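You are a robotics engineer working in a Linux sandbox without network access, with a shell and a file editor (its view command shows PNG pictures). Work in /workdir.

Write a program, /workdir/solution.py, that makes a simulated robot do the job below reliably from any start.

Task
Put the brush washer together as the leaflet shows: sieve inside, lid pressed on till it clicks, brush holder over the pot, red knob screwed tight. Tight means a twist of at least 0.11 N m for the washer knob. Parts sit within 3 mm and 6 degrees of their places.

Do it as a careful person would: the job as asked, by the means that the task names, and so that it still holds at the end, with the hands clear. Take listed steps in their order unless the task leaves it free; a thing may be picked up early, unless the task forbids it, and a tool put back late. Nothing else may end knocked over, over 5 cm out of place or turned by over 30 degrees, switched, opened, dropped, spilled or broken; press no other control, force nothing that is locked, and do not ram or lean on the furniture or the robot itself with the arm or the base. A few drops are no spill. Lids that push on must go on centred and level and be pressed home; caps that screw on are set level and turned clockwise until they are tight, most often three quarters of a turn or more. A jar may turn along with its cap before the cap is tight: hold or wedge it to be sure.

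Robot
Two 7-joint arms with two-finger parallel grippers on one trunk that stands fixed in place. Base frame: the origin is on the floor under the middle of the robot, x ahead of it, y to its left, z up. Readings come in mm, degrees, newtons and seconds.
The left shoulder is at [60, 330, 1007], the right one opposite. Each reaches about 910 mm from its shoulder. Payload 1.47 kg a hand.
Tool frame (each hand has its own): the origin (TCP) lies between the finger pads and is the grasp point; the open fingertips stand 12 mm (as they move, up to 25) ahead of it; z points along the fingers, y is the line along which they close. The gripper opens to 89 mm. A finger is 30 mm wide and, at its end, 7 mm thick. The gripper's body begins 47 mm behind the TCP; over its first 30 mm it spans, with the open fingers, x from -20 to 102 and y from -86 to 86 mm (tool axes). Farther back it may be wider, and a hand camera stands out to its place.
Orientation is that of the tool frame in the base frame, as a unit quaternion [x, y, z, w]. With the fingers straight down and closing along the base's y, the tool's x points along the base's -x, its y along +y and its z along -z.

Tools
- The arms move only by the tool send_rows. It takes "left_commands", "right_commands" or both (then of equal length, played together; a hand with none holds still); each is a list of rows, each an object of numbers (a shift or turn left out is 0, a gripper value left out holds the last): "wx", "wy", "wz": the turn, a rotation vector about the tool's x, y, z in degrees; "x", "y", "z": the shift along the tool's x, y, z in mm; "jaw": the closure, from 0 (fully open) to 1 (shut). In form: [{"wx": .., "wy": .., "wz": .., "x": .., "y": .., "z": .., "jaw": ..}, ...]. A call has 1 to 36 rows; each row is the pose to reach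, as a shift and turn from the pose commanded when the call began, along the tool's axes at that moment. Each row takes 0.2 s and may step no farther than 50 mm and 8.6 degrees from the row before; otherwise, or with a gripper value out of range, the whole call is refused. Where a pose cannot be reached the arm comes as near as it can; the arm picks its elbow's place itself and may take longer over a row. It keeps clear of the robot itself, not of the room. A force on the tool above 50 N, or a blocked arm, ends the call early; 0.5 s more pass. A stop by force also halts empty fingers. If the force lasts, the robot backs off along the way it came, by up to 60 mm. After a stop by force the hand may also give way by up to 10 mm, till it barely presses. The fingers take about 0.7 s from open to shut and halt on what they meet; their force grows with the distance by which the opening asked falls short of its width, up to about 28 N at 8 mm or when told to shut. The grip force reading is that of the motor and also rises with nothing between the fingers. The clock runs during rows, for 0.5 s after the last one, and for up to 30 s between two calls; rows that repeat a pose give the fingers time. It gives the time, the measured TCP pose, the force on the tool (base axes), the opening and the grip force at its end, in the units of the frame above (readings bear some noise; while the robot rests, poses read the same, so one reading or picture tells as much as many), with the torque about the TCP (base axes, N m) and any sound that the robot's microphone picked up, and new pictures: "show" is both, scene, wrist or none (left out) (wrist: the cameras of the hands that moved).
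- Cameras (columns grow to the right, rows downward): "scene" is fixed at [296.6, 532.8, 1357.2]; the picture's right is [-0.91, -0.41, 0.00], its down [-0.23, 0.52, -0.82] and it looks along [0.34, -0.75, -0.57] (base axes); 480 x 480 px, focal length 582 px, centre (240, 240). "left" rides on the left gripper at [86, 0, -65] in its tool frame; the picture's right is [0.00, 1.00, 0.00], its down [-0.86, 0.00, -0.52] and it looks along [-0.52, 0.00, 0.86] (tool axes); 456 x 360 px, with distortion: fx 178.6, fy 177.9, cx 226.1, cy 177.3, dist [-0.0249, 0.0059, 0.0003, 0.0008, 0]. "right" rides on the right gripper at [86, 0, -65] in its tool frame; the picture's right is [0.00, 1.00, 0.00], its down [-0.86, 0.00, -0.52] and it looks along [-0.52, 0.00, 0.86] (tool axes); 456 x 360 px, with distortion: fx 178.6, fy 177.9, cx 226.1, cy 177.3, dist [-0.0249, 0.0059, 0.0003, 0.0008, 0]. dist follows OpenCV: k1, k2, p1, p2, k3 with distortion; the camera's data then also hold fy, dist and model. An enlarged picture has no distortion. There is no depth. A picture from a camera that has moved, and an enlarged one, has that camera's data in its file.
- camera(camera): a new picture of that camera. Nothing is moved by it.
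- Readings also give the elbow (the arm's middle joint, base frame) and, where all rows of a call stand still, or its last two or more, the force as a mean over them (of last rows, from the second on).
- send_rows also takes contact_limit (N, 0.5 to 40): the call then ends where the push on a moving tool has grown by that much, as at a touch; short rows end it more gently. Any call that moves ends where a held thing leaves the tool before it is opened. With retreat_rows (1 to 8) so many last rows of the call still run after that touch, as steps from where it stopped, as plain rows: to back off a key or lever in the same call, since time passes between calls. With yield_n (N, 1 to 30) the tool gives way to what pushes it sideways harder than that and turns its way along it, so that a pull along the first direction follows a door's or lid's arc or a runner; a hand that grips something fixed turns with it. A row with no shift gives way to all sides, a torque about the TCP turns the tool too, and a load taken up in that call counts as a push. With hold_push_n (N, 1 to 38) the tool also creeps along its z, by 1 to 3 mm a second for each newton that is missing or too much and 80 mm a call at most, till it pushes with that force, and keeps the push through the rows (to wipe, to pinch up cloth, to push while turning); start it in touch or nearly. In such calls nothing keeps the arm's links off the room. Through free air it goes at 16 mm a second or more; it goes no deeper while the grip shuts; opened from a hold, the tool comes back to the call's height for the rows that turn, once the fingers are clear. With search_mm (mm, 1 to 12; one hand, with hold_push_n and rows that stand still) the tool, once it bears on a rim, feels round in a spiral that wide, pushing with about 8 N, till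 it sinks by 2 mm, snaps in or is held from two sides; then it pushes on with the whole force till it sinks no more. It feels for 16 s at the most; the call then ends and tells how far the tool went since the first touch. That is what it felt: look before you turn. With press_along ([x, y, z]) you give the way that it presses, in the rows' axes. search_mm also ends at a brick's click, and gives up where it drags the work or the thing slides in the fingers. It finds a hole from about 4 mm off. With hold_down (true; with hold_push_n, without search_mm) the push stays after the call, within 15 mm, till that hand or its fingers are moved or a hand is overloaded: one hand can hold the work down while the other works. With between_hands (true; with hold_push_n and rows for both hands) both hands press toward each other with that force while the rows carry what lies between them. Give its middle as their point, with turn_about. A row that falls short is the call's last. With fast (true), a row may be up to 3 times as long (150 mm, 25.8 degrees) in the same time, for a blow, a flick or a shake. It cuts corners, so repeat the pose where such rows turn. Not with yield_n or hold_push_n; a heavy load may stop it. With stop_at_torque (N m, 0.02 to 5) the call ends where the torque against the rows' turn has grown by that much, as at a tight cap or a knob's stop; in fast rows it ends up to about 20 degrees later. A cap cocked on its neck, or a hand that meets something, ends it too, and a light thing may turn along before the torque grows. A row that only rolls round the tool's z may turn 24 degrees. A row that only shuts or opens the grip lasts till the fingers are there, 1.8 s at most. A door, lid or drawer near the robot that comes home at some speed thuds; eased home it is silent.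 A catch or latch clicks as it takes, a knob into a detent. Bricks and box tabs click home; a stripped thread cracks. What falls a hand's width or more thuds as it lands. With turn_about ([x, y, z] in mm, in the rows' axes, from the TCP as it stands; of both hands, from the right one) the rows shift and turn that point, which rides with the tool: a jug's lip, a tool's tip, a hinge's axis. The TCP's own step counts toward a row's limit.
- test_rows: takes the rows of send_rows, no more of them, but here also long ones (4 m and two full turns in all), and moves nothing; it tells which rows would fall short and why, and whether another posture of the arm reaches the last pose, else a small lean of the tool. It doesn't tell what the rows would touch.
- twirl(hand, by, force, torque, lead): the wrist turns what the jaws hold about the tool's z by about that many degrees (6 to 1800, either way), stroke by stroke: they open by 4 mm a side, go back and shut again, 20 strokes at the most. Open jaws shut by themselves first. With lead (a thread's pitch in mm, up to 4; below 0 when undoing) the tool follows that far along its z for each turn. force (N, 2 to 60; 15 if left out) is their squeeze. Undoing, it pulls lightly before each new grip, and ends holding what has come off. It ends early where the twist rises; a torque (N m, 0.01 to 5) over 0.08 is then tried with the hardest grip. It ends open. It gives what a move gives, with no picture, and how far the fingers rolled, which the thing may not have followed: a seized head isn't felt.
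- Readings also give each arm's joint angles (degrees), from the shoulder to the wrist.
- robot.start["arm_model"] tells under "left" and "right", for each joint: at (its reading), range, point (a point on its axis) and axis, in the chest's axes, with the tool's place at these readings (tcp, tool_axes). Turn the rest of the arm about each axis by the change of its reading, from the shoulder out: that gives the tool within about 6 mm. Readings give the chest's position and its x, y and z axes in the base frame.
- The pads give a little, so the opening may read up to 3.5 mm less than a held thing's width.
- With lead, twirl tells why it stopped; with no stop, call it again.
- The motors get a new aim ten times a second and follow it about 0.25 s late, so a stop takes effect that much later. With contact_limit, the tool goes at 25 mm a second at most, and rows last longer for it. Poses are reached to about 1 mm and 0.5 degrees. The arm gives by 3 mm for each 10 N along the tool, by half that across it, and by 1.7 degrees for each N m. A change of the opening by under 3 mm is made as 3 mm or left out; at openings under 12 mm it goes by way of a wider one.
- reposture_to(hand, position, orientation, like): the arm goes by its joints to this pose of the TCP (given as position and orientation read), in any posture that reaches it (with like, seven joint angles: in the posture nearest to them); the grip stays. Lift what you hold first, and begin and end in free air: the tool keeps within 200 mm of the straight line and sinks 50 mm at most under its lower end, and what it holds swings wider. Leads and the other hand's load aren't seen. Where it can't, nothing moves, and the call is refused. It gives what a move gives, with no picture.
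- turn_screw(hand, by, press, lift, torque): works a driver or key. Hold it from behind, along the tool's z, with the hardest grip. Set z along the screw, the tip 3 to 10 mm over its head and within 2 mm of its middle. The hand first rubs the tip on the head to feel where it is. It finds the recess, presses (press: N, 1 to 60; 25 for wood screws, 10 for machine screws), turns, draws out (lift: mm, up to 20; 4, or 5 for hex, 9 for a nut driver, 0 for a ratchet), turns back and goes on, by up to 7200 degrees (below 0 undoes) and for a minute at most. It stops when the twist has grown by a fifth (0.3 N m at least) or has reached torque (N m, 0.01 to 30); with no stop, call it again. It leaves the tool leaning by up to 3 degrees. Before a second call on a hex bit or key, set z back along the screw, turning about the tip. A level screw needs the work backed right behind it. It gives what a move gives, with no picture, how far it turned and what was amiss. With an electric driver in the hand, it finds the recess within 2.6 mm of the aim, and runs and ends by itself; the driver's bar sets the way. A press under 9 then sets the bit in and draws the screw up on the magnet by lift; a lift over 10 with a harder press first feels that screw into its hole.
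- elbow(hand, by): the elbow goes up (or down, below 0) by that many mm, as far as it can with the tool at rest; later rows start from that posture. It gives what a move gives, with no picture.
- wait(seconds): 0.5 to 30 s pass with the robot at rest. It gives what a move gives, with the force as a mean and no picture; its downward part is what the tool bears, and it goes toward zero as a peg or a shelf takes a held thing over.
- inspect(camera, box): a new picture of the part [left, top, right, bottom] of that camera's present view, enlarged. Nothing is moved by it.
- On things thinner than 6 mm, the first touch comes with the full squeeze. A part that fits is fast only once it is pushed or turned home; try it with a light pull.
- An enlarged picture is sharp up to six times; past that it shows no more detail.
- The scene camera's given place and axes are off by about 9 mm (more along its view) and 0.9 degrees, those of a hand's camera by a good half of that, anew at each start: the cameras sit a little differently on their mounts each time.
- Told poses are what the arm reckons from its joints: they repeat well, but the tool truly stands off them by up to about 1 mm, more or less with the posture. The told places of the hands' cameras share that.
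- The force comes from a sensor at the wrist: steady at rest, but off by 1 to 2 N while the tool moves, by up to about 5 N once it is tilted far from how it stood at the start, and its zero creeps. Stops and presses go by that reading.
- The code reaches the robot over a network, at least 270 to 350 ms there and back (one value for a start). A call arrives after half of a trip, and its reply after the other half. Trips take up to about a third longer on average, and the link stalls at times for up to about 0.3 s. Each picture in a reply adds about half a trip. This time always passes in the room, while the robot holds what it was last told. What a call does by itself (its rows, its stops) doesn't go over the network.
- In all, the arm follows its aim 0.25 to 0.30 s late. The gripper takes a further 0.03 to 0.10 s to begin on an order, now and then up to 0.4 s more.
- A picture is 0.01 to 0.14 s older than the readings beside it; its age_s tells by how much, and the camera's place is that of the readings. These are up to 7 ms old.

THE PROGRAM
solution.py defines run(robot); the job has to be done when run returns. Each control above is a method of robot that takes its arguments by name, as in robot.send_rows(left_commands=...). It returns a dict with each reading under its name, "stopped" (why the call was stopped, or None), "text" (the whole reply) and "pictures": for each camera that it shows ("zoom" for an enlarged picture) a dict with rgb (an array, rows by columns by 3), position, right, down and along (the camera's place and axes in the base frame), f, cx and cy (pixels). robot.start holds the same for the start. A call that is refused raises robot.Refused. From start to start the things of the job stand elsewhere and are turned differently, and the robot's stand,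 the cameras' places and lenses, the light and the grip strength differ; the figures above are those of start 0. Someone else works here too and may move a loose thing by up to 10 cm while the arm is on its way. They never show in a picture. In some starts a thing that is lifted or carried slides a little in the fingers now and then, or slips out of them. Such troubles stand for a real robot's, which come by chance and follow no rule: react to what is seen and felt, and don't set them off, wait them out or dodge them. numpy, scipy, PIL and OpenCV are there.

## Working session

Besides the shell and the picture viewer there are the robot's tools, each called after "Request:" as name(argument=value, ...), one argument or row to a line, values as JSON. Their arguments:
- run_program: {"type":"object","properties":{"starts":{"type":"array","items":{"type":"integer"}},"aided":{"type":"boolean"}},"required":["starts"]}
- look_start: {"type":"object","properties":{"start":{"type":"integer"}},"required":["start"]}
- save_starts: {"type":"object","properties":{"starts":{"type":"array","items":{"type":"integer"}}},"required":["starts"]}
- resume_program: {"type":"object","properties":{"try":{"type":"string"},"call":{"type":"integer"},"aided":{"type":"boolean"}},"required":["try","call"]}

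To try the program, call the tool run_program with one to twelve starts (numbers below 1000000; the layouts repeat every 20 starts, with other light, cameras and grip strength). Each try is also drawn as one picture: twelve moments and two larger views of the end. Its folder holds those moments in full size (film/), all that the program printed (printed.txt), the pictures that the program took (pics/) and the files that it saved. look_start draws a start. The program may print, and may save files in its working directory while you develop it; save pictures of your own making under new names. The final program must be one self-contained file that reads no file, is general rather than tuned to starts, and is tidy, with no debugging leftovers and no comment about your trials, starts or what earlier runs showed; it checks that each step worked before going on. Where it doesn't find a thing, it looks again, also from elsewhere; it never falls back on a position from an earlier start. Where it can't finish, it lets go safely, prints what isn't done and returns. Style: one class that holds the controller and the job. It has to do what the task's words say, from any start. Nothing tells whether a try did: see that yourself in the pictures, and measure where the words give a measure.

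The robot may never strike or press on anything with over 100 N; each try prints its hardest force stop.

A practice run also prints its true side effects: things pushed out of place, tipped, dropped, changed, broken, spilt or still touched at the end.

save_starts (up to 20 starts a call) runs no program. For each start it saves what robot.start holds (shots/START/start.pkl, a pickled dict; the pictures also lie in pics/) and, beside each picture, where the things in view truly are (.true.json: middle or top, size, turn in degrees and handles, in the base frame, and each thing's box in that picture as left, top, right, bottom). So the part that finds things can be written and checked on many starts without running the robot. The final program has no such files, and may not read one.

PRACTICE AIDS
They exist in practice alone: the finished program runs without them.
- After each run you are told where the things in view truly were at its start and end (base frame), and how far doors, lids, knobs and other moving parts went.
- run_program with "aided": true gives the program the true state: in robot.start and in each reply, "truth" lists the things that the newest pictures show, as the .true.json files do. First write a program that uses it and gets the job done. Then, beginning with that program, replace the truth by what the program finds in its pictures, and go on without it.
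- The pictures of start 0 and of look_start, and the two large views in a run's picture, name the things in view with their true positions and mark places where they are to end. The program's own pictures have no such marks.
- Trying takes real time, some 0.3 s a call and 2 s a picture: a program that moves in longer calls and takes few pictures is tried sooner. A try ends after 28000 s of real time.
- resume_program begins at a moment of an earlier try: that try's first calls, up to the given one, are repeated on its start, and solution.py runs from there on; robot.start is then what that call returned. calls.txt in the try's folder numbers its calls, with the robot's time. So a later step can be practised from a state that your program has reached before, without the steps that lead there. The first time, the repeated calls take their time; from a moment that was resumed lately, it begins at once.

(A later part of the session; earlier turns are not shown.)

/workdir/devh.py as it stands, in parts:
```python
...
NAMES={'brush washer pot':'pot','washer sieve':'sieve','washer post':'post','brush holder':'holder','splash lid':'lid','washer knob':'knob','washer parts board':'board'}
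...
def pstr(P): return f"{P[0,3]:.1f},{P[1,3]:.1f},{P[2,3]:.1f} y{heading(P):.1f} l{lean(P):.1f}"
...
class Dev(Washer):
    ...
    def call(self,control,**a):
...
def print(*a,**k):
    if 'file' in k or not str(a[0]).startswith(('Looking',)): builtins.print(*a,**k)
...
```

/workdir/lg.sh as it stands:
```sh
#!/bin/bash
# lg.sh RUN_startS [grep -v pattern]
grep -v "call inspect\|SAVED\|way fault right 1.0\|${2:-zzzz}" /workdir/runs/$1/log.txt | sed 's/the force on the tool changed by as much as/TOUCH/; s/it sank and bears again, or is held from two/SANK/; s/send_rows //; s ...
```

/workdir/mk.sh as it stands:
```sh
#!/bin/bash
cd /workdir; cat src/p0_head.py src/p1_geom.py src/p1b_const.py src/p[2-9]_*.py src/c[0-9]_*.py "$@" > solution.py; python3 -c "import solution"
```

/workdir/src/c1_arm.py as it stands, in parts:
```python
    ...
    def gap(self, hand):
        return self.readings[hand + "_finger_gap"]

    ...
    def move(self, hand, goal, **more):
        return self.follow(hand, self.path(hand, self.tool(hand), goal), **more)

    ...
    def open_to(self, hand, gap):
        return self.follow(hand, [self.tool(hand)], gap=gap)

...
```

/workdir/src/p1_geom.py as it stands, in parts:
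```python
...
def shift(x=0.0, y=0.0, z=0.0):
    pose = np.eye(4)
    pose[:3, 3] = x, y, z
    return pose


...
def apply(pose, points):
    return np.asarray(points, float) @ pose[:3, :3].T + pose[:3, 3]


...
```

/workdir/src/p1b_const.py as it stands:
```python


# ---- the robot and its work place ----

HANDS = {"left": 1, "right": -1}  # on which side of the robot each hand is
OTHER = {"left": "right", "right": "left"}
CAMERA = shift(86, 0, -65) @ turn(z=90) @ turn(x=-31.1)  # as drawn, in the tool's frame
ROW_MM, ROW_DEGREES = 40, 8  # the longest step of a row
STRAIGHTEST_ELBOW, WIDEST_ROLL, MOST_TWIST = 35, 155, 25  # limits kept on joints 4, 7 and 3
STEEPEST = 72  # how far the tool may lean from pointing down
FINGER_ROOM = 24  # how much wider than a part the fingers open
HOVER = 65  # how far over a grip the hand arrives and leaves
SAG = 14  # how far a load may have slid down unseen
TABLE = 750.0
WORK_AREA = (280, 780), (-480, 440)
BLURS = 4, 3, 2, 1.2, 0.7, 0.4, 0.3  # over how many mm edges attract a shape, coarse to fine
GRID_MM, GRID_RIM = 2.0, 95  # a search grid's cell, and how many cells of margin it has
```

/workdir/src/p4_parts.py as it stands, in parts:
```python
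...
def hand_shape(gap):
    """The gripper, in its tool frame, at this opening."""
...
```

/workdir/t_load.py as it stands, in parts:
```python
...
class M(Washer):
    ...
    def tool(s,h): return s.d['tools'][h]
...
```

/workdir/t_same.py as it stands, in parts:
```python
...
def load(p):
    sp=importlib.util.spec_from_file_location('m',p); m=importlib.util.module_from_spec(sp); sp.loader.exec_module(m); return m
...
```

Request:
run_program(
  starts=[156,157,158,159,160,161,162,163,164,165],
  aided=true,
)

```text
start 156: the program ran to its end; ended at 599 s after 233 calls; force stops 0; side effects: none; picture: runs/042_start156/film.png
truly, at the start (base frame, mm): brush washer pot middle [467.0, -106.0, 789.0], turned 8.0 degrees; washer sieve middle [528.0, 142.0, 800.0], turned -90.0 degrees; washer post middle [530.0, 230.0, 839.0], turned -90.0 degrees; brush holder middle [405.0, 198.0, 762.0], turned 142.0 degrees; splash lid middle [455.0, 38.0, 770.0], turned -90.0 degrees; washer knob middle [554.0, 5.0, 763.0], turned -81.0 degrees; washer parts board middle [490.0, 130.0, 765.0], turned -90.0 degrees; brush washer leaflet middle [714.0, -159.0, 883.0], turned -90.0 degrees; wide 26 mm flat paintbrush middle [644.0, 230.0, 756.0], turned 87.0 degrees; 6 mm round paintbrush middle [693.0, 255.0, 754.0], turned 89.0 degrees; plastic cup middle [784.0, 189.0, 786.0], turned -120.0 degrees; eraser middle [770.0, 320.0, 756.0], turned -20.0 degrees
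truly, at the end (base frame, mm): brush washer pot middle [463.0, -112.0, 789.0], turned 10.0 degrees; washer sieve middle [447.0, -115.0, 803.0], turned 131.0 degrees; washer post middle [515.0, -102.0, 841.0], turned 10.0 degrees; brush holder middle [466.0, -117.0, 904.0], turned 11.0 degrees; splash lid middle [447.0, -115.0, 832.0], turned -114.0 degrees; washer knob middle [514.0, -102.0, 917.0], turned -105.0 degrees
truly, parts that move: water mister trigger turns from 0 (shut) to 20 (open) degrees: -0 at the start, -0 to -0 on the way, -0 at the end
Done: the washer is put together.

start 157: the program ran to its end; ended at 691 s after 265 calls; force stops 0; side effects: cup tipped; brush wide was pushed out of place; brush round was pushed out of place; cup was pushed out of place; picture: runs/042_start157/film.png
truly, at the start (base frame, mm): brush washer pot middle [638.0, -140.0, 789.0], turned 122.0 degrees; washer sieve middle [674.0, 133.0, 800.0], turned -94.0 degrees; washer post middle [681.0, 220.0, 839.0], turned -94.0 degrees; brush holder middle [539.0, 217.0, 762.0], turned 81.0 degrees; splash lid middle [594.0, 34.0, 770.0], turned -94.0 degrees; washer knob middle [690.0, -6.0, 763.0], turned 67.0 degrees; washer parts board middle [635.0, 123.0, 765.0], turned -94.0 degrees
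truly, at the end (base frame, mm): brush washer pot middle [639.0, -140.0, 789.0], turned 122.0 degrees; washer sieve middle [647.0, -153.0, 803.0], turned -32.0 degrees; washer post middle [610.0, -95.0, 841.0], turned -58.0 degrees; brush holder middle [643.0, -135.0, 903.0], turned 122.0 degrees; splash lid middle [647.0, -154.0, 832.0], turned -106.0 degrees; washer knob middle [611.0, -96.0, 917.0], turned 114.0 degrees
truly, parts that move: water mister trigger turns from 0 (shut) to 20 (open) degrees: -0 at the start, -0 to -0 on the way, -0 at the end
Done: the washer is put together.

start 158: the program ran to its end; ended at 593 s after 225 calls; force stops 0; side effects: none; picture: runs/042_start158/film.png
truly, at the start (base frame, mm): brush washer pot middle [578.0, -117.0, 789.0], turned -76.0 degrees; washer sieve middle [628.0, 142.0, 800.0], turned -90.0 degrees; washer post middle [630.0, 230.0, 839.0], turned -90.0 degrees; brush holder middle [497.0, 230.0, 762.0], turned -74.0 degrees; splash lid middle [555.0, 38.0, 770.0], turned -90.0 degrees; washer knob middle [668.0, 7.0, 763.0], turned -90.0 degrees; washer parts board middle [590.0, 130.0, 765.0], turned -90.0 degrees; wide 26 mm flat paintbrush middle [744.0, 230.0, 756.0], turned 87.0 degrees; brush washer leaflet middle [825.0, -155.0, 883.0], turned -90.0 degrees
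truly, at the end (base frame, mm): brush washer pot middle [578.0, -117.0, 789.0], turned -76.0 degrees; washer sieve middle [574.0, -101.0, 803.0], turned -46.0 degrees; washer post middle [591.0, -168.0, 841.0], turned -76.0 degrees; brush holder middle [572.0, -120.0, 903.0], turned -75.0 degrees; splash lid middle [574.0, -101.0, 832.0], turned -91.0 degrees; washer knob middle [591.0, -167.0, 917.0], turned -159.0 degrees
truly, parts that move: water mister trigger turns from 0 (shut) to 20 (open) degrees: -0 at the start, -0 to -0 on the way, -0 at the end
Done: the washer is put together.

start 159: the program ran to its end; ended at 658 s after 257 calls; force stops 0; side effects: none; picture: runs/042_start159/film.png
truly, at the start (base frame, mm): brush washer pot middle [417.0, -177.0, 789.0], turned -179.0 degrees; washer sieve middle [471.0, 128.0, 800.0], turned -89.0 degrees; washer post middle [471.0, 216.0, 839.0], turned -89.0 degrees; brush holder middle [388.0, 273.0, 760.0], turned 149.0 degrees; splash lid middle [393.0, -3.0, 770.0], turned -130.0 degrees; washer knob middle [376.0, 166.0, 763.0], turned -71.0 degrees; washer parts board middle [433.0, 115.0, 765.0], turned -89.0 degrees; brush washer leaflet middle [658.0, -166.0, 883.0], turned -91.0 degrees; wide 26 mm flat paintbrush middle [594.0, 230.0, 756.0], turned 87.0 degrees; 6 mm round paintbrush middle [643.0, 255.0, 754.0], turned 89.0 degrees
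truly, at the end (base frame, mm): brush washer pot middle [420.0, -172.0, 789.0], turned -175.0 degrees; washer sieve middle [436.0, -172.0, 803.0], turned -113.0 degrees; washer post middle [367.0, -177.0, 841.0], turned -175.0 degrees; brush holder middle [418.0, -166.0, 903.0], turned -175.0 degrees; splash lid middle [436.0, -171.0, 832.0], turned -148.0 degrees; washer knob middle [368.0, -177.0, 917.0], turned -113.0 degrees; pencil middle [663.0, 421.0, 753.0], turned -22.0 degrees
truly, parts that move: water mister trigger turns from 0 (shut) to 20 (open) degrees: -0 at the start, -0 to -0 on the way, -0 at the end
Done: the washer is put together.

start 160: the program ran to its end; ended at 572 s after 223 calls; force stops 0; side effects: none; picture: runs/042_start160/film.png
truly, at the start (base frame, mm): brush washer pot middle [640.0, -224.0, 789.0], turned 2.0 degrees; washer sieve middle [662.0, 52.0, 800.0], turned -86.0 degrees; washer post middle [657.0, 140.0, 839.0], turned -86.0 degrees; brush holder middle [556.0, 93.0, 762.0], turned -86.0 degrees; splash lid middle [597.0, -57.0, 770.0], turned -86.0 degrees; washer knob middle [692.0, -58.0, 763.0], turned -86.0 degrees; washer parts board middle [625.0, 37.0, 765.0], turned -86.0 degrees; brush washer leaflet middle [861.0, -184.0, 883.0], turned -90.0 degrees
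truly, at the end (base frame, mm): brush washer pot middle [640.0, -224.0, 789.0], turned 2.0 degrees; washer sieve middle [625.0, -225.0, 803.0], turned -116.0 degrees; washer post middle [693.0, -222.0, 841.0], turned -88.0 degrees; brush holder middle [642.0, -230.0, 903.0], turned 3.0 degrees; splash lid middle [624.0, -225.0, 832.0], turned -133.0 degrees; washer knob middle [692.0, -222.0, 917.0], turned -116.0 degrees
truly, parts that move: water mister trigger turns from 0 (shut) to 20 (open) degrees: -0 at the start, -0 to -0 on the way, -0 at the end
Done: the washer is put together.

start 161: the program ran to its end; ended at 562 s after 225 calls; force stops 0; side effects: none; picture: runs/042_start161/film.png
truly, at the start (base frame, mm): brush washer pot middle [458.0, -201.0, 789.0], turned 3.0 degrees; washer sieve middle [459.0, 77.0, 800.0], turned -87.0 degrees; washer post middle [457.0, 165.0, 839.0], turned -87.0 degrees; brush holder middle [339.0, 154.0, 762.0], turned -78.0 degrees; splash lid middle [391.0, -31.0, 770.0], turned -87.0 degrees; washer knob middle [387.0, 214.0, 760.0], turned -169.0 degrees; washer parts board middle [421.0, 63.0, 765.0], turned -87.0 degrees; wide 26 mm flat paintbrush middle [594.0, 180.0, 756.0], turned 87.0 degrees; brush washer leaflet middle [664.0, -180.0, 883.0], turned -95.0 degrees; 6 mm round paintbrush middle [643.0, 205.0, 754.0], turned 89.0 degrees; plastic cup middle [734.0, 139.0, 786.0], turned -120.0 degrees; water mister trigger middle [820.0, 10.0, 930.0], turned to -0.0 degrees (shut 0.0, open 20.0); eraser middle [720.0, 270.0, 756.0], turned -20.0 degrees; water mister middle [820.0, -20.0, 862.0], turned -90.0 degrees; pencil middle [663.0, 371.0, 753.0], turned -22.0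 degrees
truly, at the end (base frame, mm): brush washer pot middle [458.0, -202.0, 789.0], turned 2.0 degrees; washer sieve middle [441.0, -203.0, 803.0], turned 126.0 degrees; washer post middle [511.0, -199.0, 841.0], turned -178.0 degrees; brush holder middle [460.0, -207.0, 903.0], turned 3.0 degrees; splash lid middle [442.0, -202.0, 832.0], turned -116.0 degrees; washer knob middle [510.0, -198.0, 917.0], turned 120.0 degrees; plastic plate middle [670.0, 500.0, 756.0], turned -90.0 degrees; pencil middle [663.0, 371.0, 753.0], turned -22.0 degrees
truly, parts that move: water mister trigger turns from 0 (shut) to 20 (open) degrees: -0 at the start, -0 to -0 on the way, -0 at the end
Done: the washer is put together.

start 162: the program ran to its end; ended at 583 s after 231 calls; force stops 0; side effects: none; picture: runs/042_start162/film.png
truly, at the start (base frame, mm): brush washer pot middle [454.0, -223.0, 789.0], turned 92.0 degrees; washer sieve middle [478.0, 92.0, 800.0], turned -90.0 degrees; washer post middle [480.0, 180.0, 839.0], turned -90.0 degrees; brush holder middle [371.0, 195.0, 762.0], turned -144.0 degrees; splash lid middle [405.0, -12.0, 770.0], turned -90.0 degrees; washer knob middle [493.0, -38.0, 763.0], turned -125.0 degrees; brush washer leaflet middle [671.0, -184.0, 883.0], turned -92.0 degrees; washer parts board middle [440.0, 80.0, 765.0], turned -90.0 degrees; wide 26 mm flat paintbrush middle [594.0, 180.0, 756.0], turned 87.0 degrees
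truly, at the end (base frame, mm): brush washer pot middle [455.0, -223.0, 789.0], turned 92.0 degrees; washer sieve middle [455.0, -238.0, 803.0], turned -149.0 degrees; washer post middle [453.0, -170.0, 841.0], turned -179.0 degrees; brush holder middle [461.0, -221.0, 903.0], turned 92.0 degrees; splash lid middle [455.0, -239.0, 832.0], turned -118.0 degrees; washer knob middle [453.0, -171.0, 917.0], turned -159.0 degrees; jar lid middle [610.0, 675.0, 809.0], turned -16.0 degrees; ochre paint jar middle [610.0, 675.0, 781.0], turned -16.0 degrees; plastic plate middle [670.0, 500.0, 756.0], turned -90.0 degrees; pencil middle [663.0, 371.0, 753.0], turned -22.0 degrees
truly, parts that move: water mister trigger turns from 0 (shut) to 20 (open) degrees: -0 at the start, -0 to -0 on the way, -0 at the end
Done: the washer is put together.

start 163: the program ran to its end; ended at 614 s after 236 calls; force stops 0; side effects: none; picture: runs/042_start163/film.png
truly, at the start (base frame, mm): brush washer pot middle [487.0, -266.0, 789.0], turned -81.0 degrees; washer sieve middle [508.0, 49.0, 800.0], turned -87.0 degrees; washer post middle [506.0, 137.0, 839.0], turned -87.0 degrees; brush holder middle [404.0, 98.0, 762.0], turned 89.0 degrees; splash lid middle [440.0, -58.0, 770.0], turned -87.0 degrees; washer knob middle [535.0, -61.0, 763.0], turned -87.0 degrees; washer parts board middle [471.0, 36.0, 765.0], turned -87.0 degrees; wide 26 mm flat paintbrush middle [644.0, 130.0, 756.0], turned 87.0 degrees; brush washer leaflet middle [711.0, -247.0, 883.0], turned -90.0 degrees; 6 mm round paintbrush middle [693.0, 155.0, 754.0], turned 89.0 degrees; plastic cup middle [784.0, 89.0, 786.0], turned -120.0 degrees; eraser middle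 [770.0, 220.0, 756.0], turned -20.0 degrees; pencil middle [713.0, 321.0, 753.0], turned -22.0 degrees; water mister middle [870.0, -70.0, 862.0], turned -90.0 degrees
truly, at the end (base frame, mm): brush washer pot middle [487.0, -266.0, 789.0], turned -81.0 degrees; washer sieve middle [484.0, -250.0, 803.0], turned 41.0 degrees; washer post middle [496.0, -318.0, 841.0], turned -171.0 degrees; brush holder middle [482.0, -269.0, 903.0], turned -80.0 degrees; splash lid middle [485.0, -250.0, 832.0], turned -109.0 degrees; washer knob middle [496.0, -317.0, 917.0], turned 174.0 degrees
Done: the washer is put together.

start 164: the program ran to its end; ended at 803 s after 313 calls; force stops 0; side effects: none; picture: runs/042_start164/film.png
truly, at the start (base frame, mm): brush washer pot middle [577.0, -250.0, 789.0], turned -146.0 degrees; washer sieve middle [641.0, 38.0, 800.0], turned -90.0 degrees; washer post middle [643.0, 126.0, 839.0], turned -90.0 degrees; brush holder middle [520.0, 125.0, 762.0], turned -39.0 degrees; splash lid middle [568.0, -65.0, 770.0], turned -90.0 degrees; washer knob middle [663.0, -74.0, 763.0], turned -90.0 degrees; brush washer leaflet middle [815.0, -240.0, 883.0], turned -90.0 degrees; washer parts board middle [603.0, 27.0, 765.0], turned -90.0 degrees
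truly, at the end (base frame, mm): brush washer pot middle [577.0, -250.0, 789.0], turned -146.0 degrees; washer sieve middle [590.0, -241.0, 803.0], turned -81.0 degrees; washer post middle [533.0, -280.0, 841.0], turned -147.0 degrees; brush holder middle [572.0, -246.0, 904.0], turned -146.0 degrees; splash lid middle [591.0, -241.0, 832.0], turned -107.0 degrees; washer knob middle [533.0, -279.0, 917.0], turned 140.0 degrees
truly, parts that move: water mister trigger turns from 0 (shut) to 20 (open) degrees: -0 at the start, -0 to -0 on the way, -0 at the end
Done: the washer is put together.

start 165: the program ran to its end; ended at 542 s after 222 calls; force stops 0; side effects: none; picture: runs/042_start165/film.png
truly, at the start (base frame, mm): brush washer pot middle [541.0, -283.0, 789.0], turned 109.0 degrees; washer sieve middle [480.0, 85.0, 800.0], turned 23.0 degrees; washer post middle [586.0, 139.0, 839.0], turned -90.0 degrees; brush holder middle [576.0, 181.0, 762.0], turned -179.0 degrees; splash lid middle [484.0, -76.0, 770.0], turned -144.0 degrees; washer knob middle [593.0, -103.0, 763.0], turned -83.0 degrees; washer parts board middle [546.0, 39.0, 765.0], turned -90.0 degrees; wide 26 mm flat paintbrush middle [694.0, 130.0, 756.0], turned 87.0 degrees; 6 mm round paintbrush middle [743.0, 155.0, 754.0], turned 89.0 degrees; brush washer leaflet middle [764.0, -223.0, 883.0], turned -91.0 degrees; plastic cup middle [834.0, 89.0, 786.0], turned -120.0 degrees
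truly, at the end (base frame, mm): brush washer pot middle [541.0, -283.0, 789.0], turned 109.0 degrees; washer sieve middle [547.0, -297.0, 803.0], turned -17.0 degrees; washer post middle [523.0, -233.0, 841.0], turned -161.0 degrees; brush holder middle [546.0, -279.0, 903.0], turned 110.0 degrees; splash lid middle [547.0, -298.0, 832.0], turned -164.0 degrees; washer knob middle [523.0, -234.0, 917.0], turned -109.0 degrees
truly, parts that move: water mister trigger turns from 0 (shut) to 20 (open) degrees: -0 at the start, -0 to -0 on the way, -0 at the end
Done: the washer is put together.
```

```bash
cd /workdir; python3 sm.py 042; for d in runs/042_*; do grep -h YAWS $d/log.txt | tail -1 | cut -c1-110; done
```

```text
042_start156
   [233 t598] END ['sieve', 'lid', 'post', 'holder', 'knob'] True
042_start157
   [101 t200] pin holder f23 s0.77 l0.0/16 ERR -3.08  0.32 -6.22
   [128 t252] pin knob f30 s0.06 l0.0/90 ERR -14.96  30.1   -6.  
   [128 t252] SETBACK the knob is not where it was
   [138 t268] recognise knob f31 s0.97 l90.0/90 ERR -85.5  -73.96  78.06
   [148 t302] plan knob right cost 54 take 707.1,-43.6,788.8 y124.7 l162.0 put 656.7,36.6,795.8 y-27.4 l162.0 RELAY 667.3,36.7,775.8 
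   [179 t374] held 0.75 [0.8, 0.0, 2.0, -0.0, 7.7, -0.0]
   [265 t690] END ['sieve', 'lid', 'post', 'holder', 'knob'] True
042_start158
   [79 t150] held 0.79 [3.8, 1.0, 4.4, -0.4, 2.7, -0.2]
   [84 t161] held 0.83 [-2.9, -1.3, -4.3, 0.5, -2.4, 0.2]
   [133 t266] held 0.58 [-1.2, -0.2, 2.6, 0.0, 5.7, 0.0]
   [225 t593] END ['sieve', 'lid', 'post', 'holder', 'knob'] True
042_start159
   [26 t42] held 0.70 [-0.5, -0.1, 7.4, 0.1, -0.1, 0.0]
   [107 t215] call send_rows right the held thing left the tool at 357.4,283.3,810.2 y-30.6 l175.3 gap 0.0 h -117.0
   [110 t219] SETBACK the holder has slipped
   [137 t285] held 0.82 [-0.4, 1.0, -1.1, -9.2, 1.2, -0.0]
   [257 t658] END ['sieve', 'lid', 'post', 'holder', 'knob'] True
042_start160
   [223 t572] END ['sieve', 'lid', 'post', 'holder', 'knob'] True
042_start161
   [129 t234] pin knob f30 s0.38 l0.0/27 ERR -1.43  1.59 -3.01
   [225 t562] END ['sieve', 'lid', 'post', 'holder', 'knob'] True
042_start162
   [231 t583] END ['sieve', 'lid', 'post', 'holder', 'knob'] True
042_start163
   [83 t162] held 0.84 [8.0, -0.5, 2.3, 0.2, 4.7, -0.1]
   [90 t176] held 0.90 [-8.0, -0.1, -1.2, 0.1, -4.4, 0.0]
   [236 t614] END ['sieve', 'lid', 'post', 'holder', 'knob'] True
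042_start164
   [26 t53] call send_rows right the held thing left the tool at 594.1,-306.9,978.7 y138.3 l179.6 gap 0.0 h 134.2
   [26 t53] SETBACK the sieve has slipped
   [115 t225] SETBACK the post has slipped
   [169 t347] call send_rows right the held thing left the tool at 579.0,-181.5,908.2 y66.0 l179.6 gap 0.0 h -16.6
   [169 t347] SETBACK the holder has slipped
   [313 t803] END ['sieve', 'lid', 'post', 'holder', 'knob'] True
042_start165
   [222 t542] END ['sieve', 'lid', 'post', 'holder', 'knob'] True
[232 t593] YAWS holder post 0 holder 1 knob -115 off [-1.5  0.6  0. ] seen -0.1
[264 t685] YAWS holder post 0 holder 0 knob 172 off [-1.4 -0.  -1. ] seen 0.1
[223 t584] YAWS holder post 0 holder 1 knob -83 off [-2.1 -0.5 -1. ] seen 0.1
[256 t653] YAWS holder post 0 holder 0 knob 62 off [-2.1 -0.2 -1. ] seen 0.2
[222 t567] YAWS holder post 0 holder 1 knob -28 off [-1.8 -0.1 -1. ] seen 0.4
[224 t557] YAWS holder post 0 holder 1 knob -62 off [-1.7  0.9 -1. ] seen 0.6
[230 t577] YAWS holder post -1 holder 0 knob 20 off [-1.8 -0.1 -1. ] seen 0.6
[234 t605] YAWS holder post 0 holder 1 knob -15 off [-1.4  0.6 -1. ] seen 0.4
[312 t798] YAWS holder post -1 holder 0 knob -73 off [-1.6 -0.1 -0. ] seen 0.8
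[221 t538] YAWS holder post 0 holder 1 knob 52 off [-1.4 -0.  -1. ] seen 0.5
```

View /workdir/runs/042_start157/film.png

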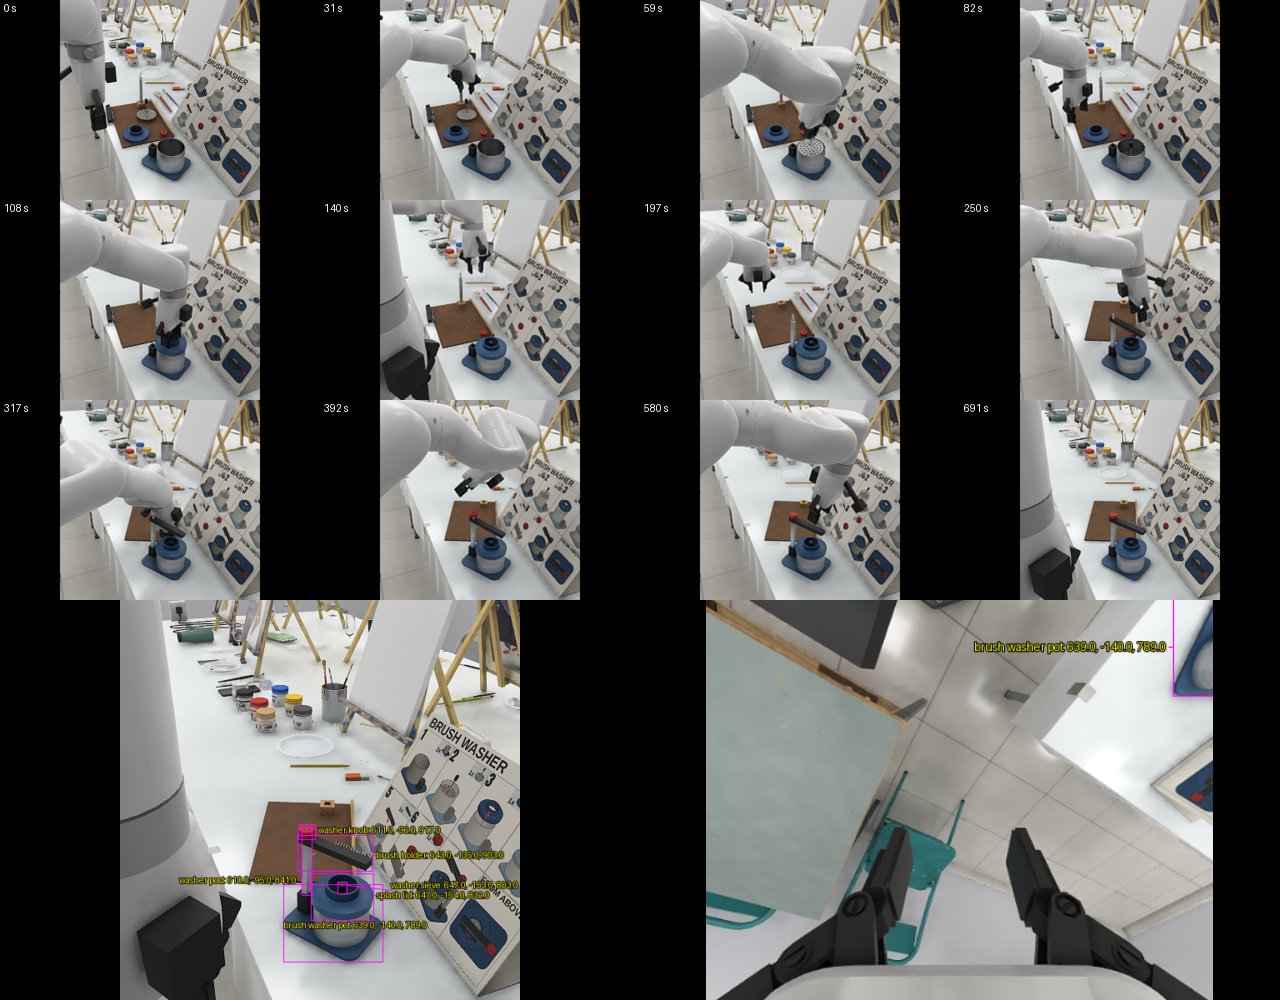

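```bash
cd /workdir && W=190 ./lg.sh 042_start157 'survey' | sed -n '/\[9[0-9] /,/\[18[0-9] /p' | head -70
```

```text
[90 t178] call left TOUCH F [0.4, 0.1, -0.3] at 609.6,-96.7,887.2 y-58.2 l171.3 gap 11.9 h 1.1
[90 t178] INSERT post True h 1.2 [-0.1 0.19 1.19 0.25 0.01 0.3 ]
[96 t185] pin pot f20 score 0.90 n231 638.2,-141.7,750.1 y121.7 l0.1 moved [ 0.3 0.2 0.1 -0.1 -0. -0.1] ERR [-0.84 -1.66 0.11] yaw -0.3 tilt 0
[96 t185] pin post f21 score 0.87 n244 610.1,-95.6,757.4 y121.3 l0.2 moved [ 0.3 0.1 -0.6 -0.2 -0.1 -0.4] ERR [-0.08 -1.32 -0.56] yaw -0.7 tilt 0
[96 t185] ASSEMBLY post True [ 0.34 -0.56 0.21]
[96 t185] plan holder right cost 31 take 537.4,246.1,786.8 y79.8 l158.8 put 620.5,-113.2,930.0 y121.7 l160.0 2.2s
[101 t200] measure holder f22 score 0.98 n222 533.4,218.2,752.3 y80.6 l14.4 moved [ 0.2 1.1 -1.9 -1. -4.4 0.7] ERR [-1.38 0.34 -2.41] yaw -0.4 tilt 16
[101 t200] pin holder f23 score 0.77 n205 530.0,218.3,749.8 y80.6 l0.0 moved [-1.7 -0. -0.2 -0. -0. 0.1] ERR [-3.08 0.32 -6.22] yaw -0.4 tilt 16
[101 t200] plan holder right cost 29 take 536.7,247.5,785.8 y80.6 l159.0 put 620.5,-113.2,930.0 y121.7 l160.0 2.1s
[107 t212] held f24 score 0.75 n92 moved [-0.9 -0.1 2.4 -0. -0.7 0.1] ERR [-0.21 0.5 -2.3 ] yaw -0.5 tilt 4
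[110 t220] call reposture_to right F [-0.3, 0.7, 0.0] at 592.6,-131.1,1024.4 y121.5 l159.5 gap 18.1 h 91.5
[113 t222] held f25 score 0.84 n195 moved [-0.3 0.1 -0.5 0. -1.1 -0. ] ERR [-0.35 0.53 -1.57] yaw -0.1 tilt 4
[113 t222] pin post f26 score 0.86 n156 609.0,-94.4,757.4 y121.7 l0.1 moved [-1.1 1.2 -0.1 0.2 0.1 0.4] ERR [-0.98 -0.45 -0.62] yaw -0.3 tilt 0
[118 t237] call right TOUCH F [0.4, 0.3, 0.8] at 620.4,-111.9,931.6 y121.5 l158.1 gap 18.1 h -1.5
[118 t237] INSERT holder True h -0.9 [ 0.26 0.62 -1.01 0.13 0.11 0.02]
[124 t243] pin pot f27 score 0.77 n313 636.1,-140.1,750.0 y121.7 l0.1 moved [-2.1 1.6 0. 0. 0.1 -0.1] ERR [-2.89 -0.16 0. ] yaw -0.3 tilt 0
[124 t243] pin holder f28 score 0.78 n183 635.4,-137.2,892.2 y121.8 l8.1 moved [ 1.4 -0.4 -0.5 1. 1.4 0.2] ERR [-0.97 0.24 0.12] yaw -0.2 tilt 7
[124 t243] ASSEMBLY holder True [1.54 1.37 8.12]
[124 t243] plan knob right cost 23 take 693.0,-7.4,786.0 y-0.2 l171.8 put 607.6,-94.0,939.7 y106.7 l170.0 1.1s
[128 t252] measure knob f29 score 0.06 n187 693.4,-10.4,754.7 y-2.5 l22.7 moved [ 1.6 -2.3 -1.6 -12.3 16.3 0.1] ERR [-15.43 30.18 -7.81] yaw -0.0 tilt 90
[128 t252] pin knob f30 score 0.06 n214 696.0,-8.9,756.0 y-0.3 l0.0 moved [ 0.5 -0.1 -0. -0. -0. -0. ] ERR [-14.96 30.1 -6. ] yaw 0.0 tilt 90
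[128 t252] SETBACK the knob is not where it was joints [41.7, 53.7, -23.4, 61.1, 15.1, 61.8, 22.1] [4.1, -33.1, -22.3, 129.3, -12.0, 82.3, -133.1]
[138 t268] recognise knob f31 score 0.97 rank 0.86 620.4,-117.7,847.1 y64.1 l90.0 ERR [-85.5 -73.96 78.06] yaw -0.0 tilt 90 6s
[143 t290] measure knob f32 score 0.55 n98 609.8,-96.8,916.3 y121.6 l0.3 moved [ 1.4 -0. 0.3 -0.1 -0.3 0. ] ERR [-101.2 -57.76 154.29] yaw -0.0 tilt 90
[143 t290] recognise knob f33 score 0.53 rank 0.51 717.4,-47.2,768.8 y-49.5 l89.6 ERR [ 1.69 -3.05 -0.12] yaw 0.0 tilt 90 2s
[143 t290] plan knob right cost 96 take 704.2,-40.9,789.4 y120.2 l138.1 put 619.5,-114.8,923.8 y121.6 l130.0 1.4s
[146 t300] call reposture_to right F [0.1, 0.9, 0.6] at 633.5,-24.2,852.9 y120.2 l138.2 gap 50.0
[148 t302] measure knob f34 score 0.62 n324 706.0,-33.4,768.3 y99.0 l89.7 moved [-11.4 13.9 -0.5 0.3 0.1 175.1] ERR [-0.7 0.09 -0.64] yaw 0.0 tilt 90
[148 t302] pin knob f35 score 0.65 n328 705.8,-33.1,768.6 y127.3 l90.0 moved [-0.2 0.2 -0.1 -0. -0. -0.2] ERR [-0.94 0.32 -0.37] yaw 0.0 tilt 90
[148 t302] plan knob right cost 54 take 707.1,-43.6,788.8 y124.7 l162.0 put 656.7,36.6,795.8 y-27.4 l162.0 RELAY 667.3,36.7,775.8 y-120.0 l90.0 4.7s
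[154 t318] held f36 score 0.60 n146 moved [-0.6 0.1 0.6 -0. -0.2 0.1] ERR [-0.45 -0.51 -0.93] yaw -0.0 tilt 90
[156 t324] held f37 score 0.63 n146 moved [-0.2 0. 0.2 -0. 0.6 0. ] ERR [-0.75 0.38 -1.55] yaw 0.0 tilt 91
[158 t333] call right TOUCH F [0.3, 0.3, 0.7] at 658.0,36.2,789.4 y-27.1 l162.1 gap 25.1 h -142.0
[164 t342] measure knob f38 score 0.00 n0 608.4,-96.7,916.0 y121.6 l0.0 moved [0. 0. 0. 0. 0. 0.] ERR [ -54.6 -138.73 154. ] yaw -0.0 tilt 90
[164 t342] recognise knob f39 score 0.74 rank 0.71 669.6,38.3,768.6 y152.0 l88.7 ERR [ 0.53 -0.18 -0.29] yaw 0.0 tilt 90 2s
[164 t342] plan knob right cost 76 take 658.0,45.0,786.9 y150.3 l141.3 put 617.8,-112.0,923.8 y121.6 l130.0 1.6s
[168 t353] measure knob f40 score 0.71 n228 668.5,38.2,769.1 y121.7 l93.1 moved [ -1.1 -0.1 0.5 154.5 -89.1 2.9] ERR [-0.58 -0.25 -0.27] yaw -0.0 tilt 90
[168 t353] pin knob f41 score 0.65 n231 668.7,38.7,768.6 y154.4 l90.1 moved [ 0.3 0.5 -0.1 -0. -0.1 3.1] ERR [-0.5 -0.1 -0.39] yaw 0.0 tilt 90
[168 t353] plan knob right cost 79 take 656.0,46.1,786.7 y151.3 l136.9 put 617.8,-112.0,923.8 y121.6 l130.0 1.6s
[174 t366] held f42 score 0.66 n80 moved [ 0.2 -0.1 0.5 -0. 0.5 -0. ] ERR [0.27 0.44 0.33] yaw -0.0 tilt 90
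[179 t374] held f43 score 0.75 n240 moved [ 0.8 0. 2. -0. 7.7 -0. ] ERR [-1.79 1.47 -0.88] yaw 0.0 tilt 3
[179 t374] pin post f44 score 0.85 n52 607.5,-94.3,757.4 y121.6 l0.9 moved [-0.2 1.1 0.1 -0. 0.9 -0. ] ERR [-2.22 0.64 -0.58] yaw -0.4 tilt 1
[180 t380] call reposture_to right F [0.1, 0.1, -0.1] at 603.2,-174.1,962.8 y121.7 l130.2 gap 25.7 h 38.5
```

```bash
cd /workdir && ls runs/042_start157/film | tr '\n' ' '; sed -n '102,130p' runs/042_start157/calls.txt | tr '\n' ';'; python3 - <<'EOF'
import glob,cv2,numpy as np
f=sorted(glob.glob('runs/042_start157/film/*'))
ims=[cv2.imread(x) for x in f if x.endswith(('png','jpg'))]
print(len(ims),ims[0].shape)
cv2.imwrite('v/a.png',np.hstack([ims[k] for k in (6,7,11)]))
EOF
```

```text
00_0s.png 01_31s.png 02_59s.png 03_82s.png 04_108s.png 05_140s.png 06_197s.png 07_250s.png 08_317s.png 09_392s.png 10_580s.png 11_691s.png 102 204.1 s send_rows;103 207.6 s send_rows;104 209.1 s send_rows;105 210.6 s send_rows;106 211.8 s send_rows;107 212.2 s inspect;108 217.8 s send_rows;109 218.2 s inspect;110 220.3 s reposture_to;111 221.7 s send_rows;112 222.0 s inspect;113 222.6 s inspect;114 224.9 s send_rows;115 226.3 s send_rows;116 227.8 s send_rows;117 233.7 s send_rows;118 236.8 s send_rows;119 238.1 s send_rows;120 239.4 s send_rows;121 241.2 s send_rows;122 241.5 s inspect;123 243.2 s send_rows;124 243.6 s inspect;125 249.8 s send_rows;126 250.2 s inspect;127 251.7 s send_rows;128 252.0 s inspect;129 254.7 s send_rows;130 261.4 s send_rows;12 (400, 640, 3)
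```

View /workdir/v/a.png

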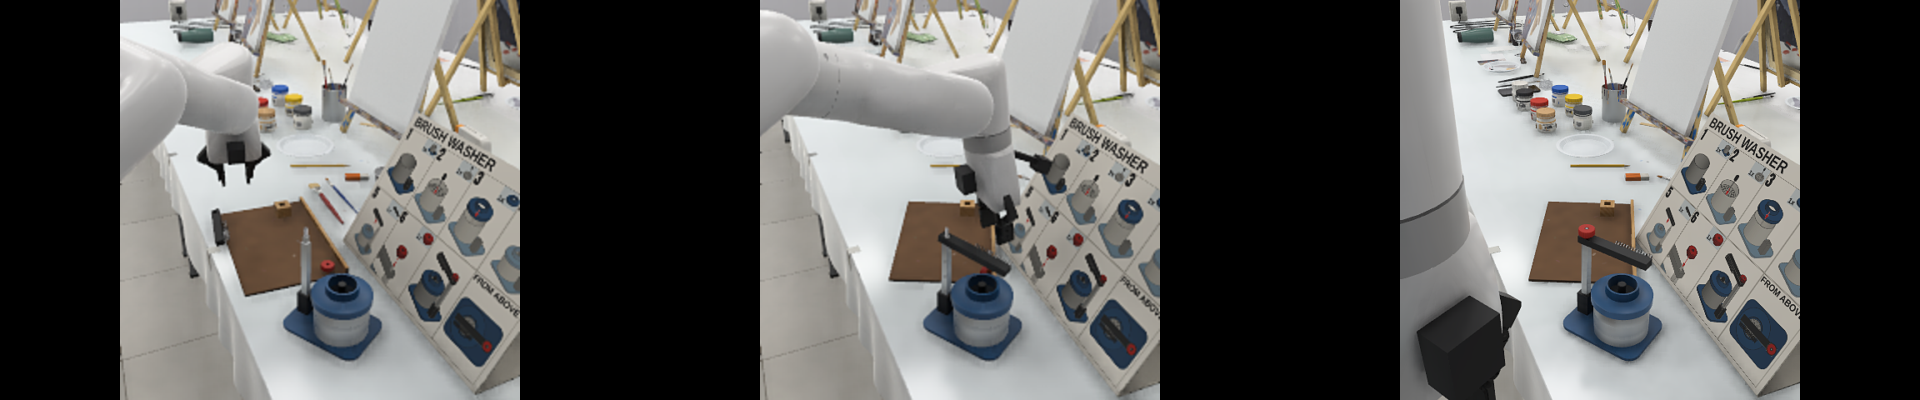

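```bash
cd /workdir && ls runs/042_start157/pics | grep png | tr '\n' ' ' | cut -c1-900; echo; grep -h "survey" runs/042_start157/log.txt | cut -c1-130; cat st.py; python3 - <<'EOF'
import pickle,glob
for f in sorted(glob.glob('runs/042_start157/rec*.pkl')):
    import solution
    d=pickle.load(open(f,'rb')); print(f,[(t['name'],t['centre'],t['yaw'],t.get('tilt')) for t in d['truth'] if any(k in t['name'] for k in('board','brush','cup','leaflet'))])
EOF
```

```text
000_left.png 000_right.png 000_scene.png 003_zoom.png 007_zoom.png 008_zoom.png 009_zoom.png 010_zoom.png 011_zoom.png 015_zoom.png 019_zoom.png 027_zoom.png 030_zoom.png 032_zoom.png 033_zoom.png 049_zoom.png 051_zoom.png 054_zoom.png 056_zoom.png 064_zoom.png 066_zoom.png 069_zoom.png 070_zoom.png 084_zoom.png 086_zoom.png 092_zoom.png 094_zoom.png 101_zoom.png 104_zoom.png 106_zoom.png 107_zoom.png 118_zoom.png 120_zoom.png 124_zoom.png 126_zoom.png 133_zoom.png 135_zoom.png 139_zoom.png 140_zoom.png 150_zoom.png 152_zoom.png 155_zoom.png 157_zoom.png 163_zoom.png 164_zoom.png 165_zoom.png 166_zoom.png 167_zoom.png 168_zoom.png 172_zoom.png 174_zoom.png 176_zoom.png 180_zoom.png 187_zoom.png 189_zoom.png 196_zoom.png 198_zoom.png 200_zoom.png 203_zoom.png 209_zoom.png 211_zoom.png 214_zoom.png 215_zoom.png 225_zoom.png 227_zoom.png 229_zoom.png 231_zoom.png 251_zoom.png 253_zoom.png 2

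[10 t7] survey board 631.4,119.7,750.0 y-94.2 l0.0 | pot 638.3,-142.4,750.0 y121.5 l0.0 | post 680.1,218.6,756.0 y-94.2 l0.5 | sie
[138 t268] survey board 696.4,112.0,750.0 y-116.1 l0.0 | pot 636.7,-142.8,750.0 y121.6 l0.0 | knob 620.4,-117.7,847.1 y64.1 l90.0 
import sys,glob
from PIL import Image, ImageDraw
d=sys.argv[1]; fs=[f for k in sys.argv[2:] for f in sorted(glob.glob(f'runs/{d}*/f{int(k):03d}_*.jpg'))]
ims=[Image.open(f) for f in fs]
cols=2 if len(ims)>3 else 1
w=max(i.width for i in ims)
W=Image.new('RGB',(w*cols,360*((len(ims)+cols-1)//cols)))
for k,(i,f) in enumerate(zip(ims,fs)):
    ImageDraw.Draw(i).text((3,3),f[5:],fill=(255,0,255)); W.paste(i,(k%cols*w,k//cols*360))
W.save('v/a.png')
runs/042_start157/rec138_knob.pkl [('brush washer pot', [639.0, -140.0, 789.0], 122.0, 0), ('brush holder', [642.0, -135.0, 898.0], 122.0, 7), ('washer parts board', [697.0, 113.0, 765.0], -116.0, 0), ('wide 26 mm flat paintbrush', [1025.0, 159.0, 756.0], 140.0, 0), ('6 mm round paintbrush', [1030.0, 233.0, 754.0], 126.0, 135), ('plastic cup', [934.0, 189.0, 786.0], -120.0, 0), ('brush washer leaflet', [873.0, -145.0, 883.0], -93.0, 0)]
runs/042_start157/rec143_knob.pkl [('brush washer pot', [639.0, -140.0, 789.0], 122.0, 0), ('brush holder', [642.0, -135.0, 898.0], 122.0, 7), ('washer parts board', [697.0, 113.0, 765.0], -116.0, 0), ('wide 26 mm flat paintbrush', [1025.0, 159.0, 756.0], 140.0, 0), ('6 mm round paintbrush', [1030.0, 233.0, 754.0], 126.0, 135), ('plastic cup', [934.0, 189.0, 786.0], -120.0, 0), ('brush washer leaflet', [873.0, -145.0, 883.0], -93.0, 0)]
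runs/042_start157/rec164_knob.pkl [('brush washer pot', [639.0, -140.0, 789.0], 122.0, 0), ('brush holder', [642.0, -135.0, 898.0], 122.0, 7), ('washer parts board', [697.0, 113.0, 765.0], -116.0, 0), ('wide 26 mm flat paintbrush', [1025.0, 159.0, 756.0], 140.0, 0), ('6 mm round paintbrush', [1030.0, 233.0, 754.0], 126.0, 135), ('plastic cup', [934.0, 189.0, 786.0], -120.0, 0), ('brush washer leaflet', [873.0, -145.0, 883.0], -93.0, 0)]
```

```bash
cd /workdir && python3 - <<'EOF'
import cv2,numpy as np
ims=[]
for k in (118,120,124,126,133,135,139,140,150,152,155,157):
    try:
        im=cv2.imread(f'runs/042_start157/pics/{k:03d}_zoom.png')[::-1,::-1].copy(); im=cv2.resize(im,(380,300)); cv2.putText(im,str(k),(5,20),0,.6,(255,0,255),2); ims.append(im)
    except Exception as e: print(k,e)
cv2.imwrite('v/a.png',np.vstack([np.hstack(ims[i:i+4]) for i in (0,4,8)]))
EOF
grep -n "inspect" runs/042_start157/calls.txt | awk '{print NR": "$1,$2}' | sed -n '26,44p' | tr '\n' ';'; ls runs/042_start157/pics | grep zoom.png | cat -n | sed -n '26,44p' | tr -s ' \t' ' ' | tr '\n' ';'
```

```text
26: 82:82 160.8;27: 84:84 162.8;28: 85:85 163.4;29: 94:94 183.1;30: 96:96 185.3;31: 99:99 197.2;32: 101:101 200.1;33: 107:107 212.2;34: 109:109 218.2;35: 112:112 222.0;36: 113:113 222.6;37: 122:122 241.5;38: 124:124 243.6;39: 126:126 250.2;40: 128:128 252.0;41: 133:133 267.9;42: 134:134 268.4;43: 135:135 268.9;44: 136:136 269.5; 26 104_zoom.png; 27 106_zoom.png; 28 107_zoom.png; 29 118_zoom.png; 30 120_zoom.png; 31 124_zoom.png; 32 126_zoom.png; 33 133_zoom.png; 34 135_zoom.png; 35 139_zoom.png; 36 140_zoom.png; 37 150_zoom.png; 38 152_zoom.png; 39 155_zoom.png; 40 157_zoom.png; 41 163_zoom.png; 42 164_zoom.png; 43 165_zoom.png; 44 166_zoom.png;
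```

View /workdir/v/a.png

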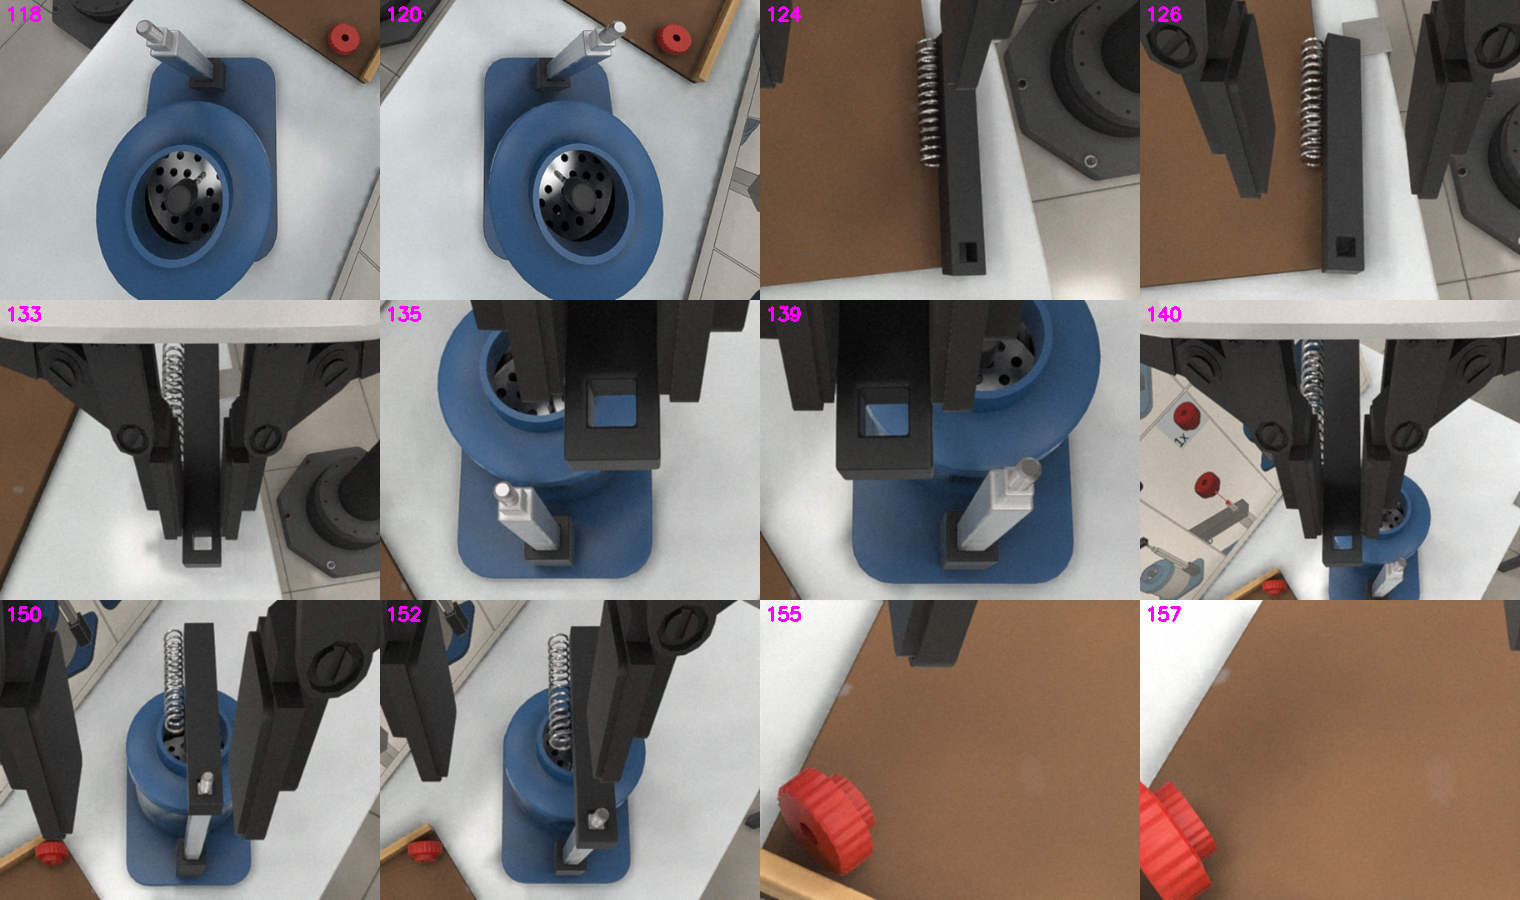

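```bash
cd /workdir && cat > e12.py <<'EOF'
RESUME='/workdir/runs/042_start157/state_before_holder.pkl'
def run(robot):
    w=Dev(robot); h='right'
    def show(tag,r=None):
        w.call('camera',camera='scene'); w.call('camera',camera=h)
        T={NAMES.get(t['name']):t for t in w.all_truth.values()}
        print(tag,'F',w.readings[h+'_force'],'gap',w.gap(h),pstr(w.tool(h)),[(k,T[k]['centre'],T[k]['yaw'],T[k]['tilt']) for k in('board','holder') if k in T],r and r['stopped'],r and r.get('heard'))
    show('start')
    tip=apply(w.tool(h),hand_shape(round(w.gap(h))).cloud)[:,2].min(); print('tip z',tip,'closed',apply(w.tool(h),hand_shape(18).cloud)[:,2].min())
    show('closed',w.open_to(h,0))
    show('wait',w.call('wait',seconds=.5))
    show('lift',w.move(h,shift(z=25)@w.tool(h)))
EOF
./mk.sh devh.py e12.py
```

```text
(no output)
```

Request:
resume_program(
  try="042_start157",
  call=104,
  aided=true,
)

```text
start 157: the program ran to its end; ended at 218 s after 11 calls; force stops 0; side effects: bw arm is still touched; picture: runs/043_start157/film.png
truly, at the start (base frame, mm): brush washer pot middle [638.0, -140.0, 789.0], turned 122.0 degrees; washer sieve middle [674.0, 133.0, 800.0], turned -94.0 degrees; washer post middle [681.0, 220.0, 839.0], turned -94.0 degrees; brush holder middle [539.0, 217.0, 762.0], turned 81.0 degrees; splash lid middle [594.0, 34.0, 770.0], turned -94.0 degrees; washer knob middle [690.0, -6.0, 763.0], turned 67.0 degrees; washer parts board middle [635.0, 123.0, 765.0], turned -94.0 degrees
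truly, at the end (base frame, mm): brush washer pot middle [639.0, -140.0, 789.0], turned 122.0 degrees; washer sieve middle [647.0, -153.0, 803.0], turned -32.0 degrees; washer post middle [610.0, -94.0, 841.0], turned -58.0 degrees; brush holder middle [538.0, 216.0, 785.0], turned 79.0 degrees; splash lid middle [647.0, -154.0, 832.0], turned -106.0 degrees; washer knob middle [693.0, -11.0, 763.0], turned 64.0 degrees; washer parts board middle [646.0, 119.0, 765.0], turned -97.0 degrees; wide 26 mm flat paintbrush middle [794.0, 230.0, 756.0], turned 87.0 degrees; 6 mm round paintbrush middle [843.0, 255.0, 754.0], turned 89.0 degrees; pencil middle [863.0, 420.0, 753.0], turned -22.0 degrees; eraser middle [920.0, 320.0, 756.0], turned -20.0 degrees; plastic cup middle [934.0, 189.0, 786.0], turned -120.0 degrees
truly, parts that move: water mister trigger turns from 0 (shut) to 20 (open) degrees: -0 at the start, -0 to -0 on the way, -0 at the end
start F [0.1, 0.6, 0.5] gap 42.1 536.3,247.8,785.9 y80.4 l158.9 [('board', [635.0, 123.0, 765.0], -94.0, 0), ('holder', [539.0, 217.0, 762.0], 81.0, 16)] None None
tip z 758.2240692986211 closed 756.8900949226538
closed F [0.0, 0.6, -0.1] gap 18.4 536.5,247.5,785.6 y80.2 l159.1 [('board', [646.0, 119.0, 765.0], -97.0, 0), ('holder', [537.0, 216.0, 759.0], 79.0, 7)] None None
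wait F [0.2, 0.6, -0.2] gap 18.4 536.4,247.5,785.6 y80.2 l159.1 [('board', [646.0, 119.0, 765.0], -97.0, 0), ('holder', [537.0, 216.0, 759.0], 79.0, 7)] None None
lift F [0.1, 0.1, -0.1] gap 18.4 537.1,247.2,811.4 y80.3 l159.0 [('board', [646.0, 119.0, 765.0], -97.0, 0), ('holder', [538.0, 216.0, 785.0], 79.0, 7)] None None
```

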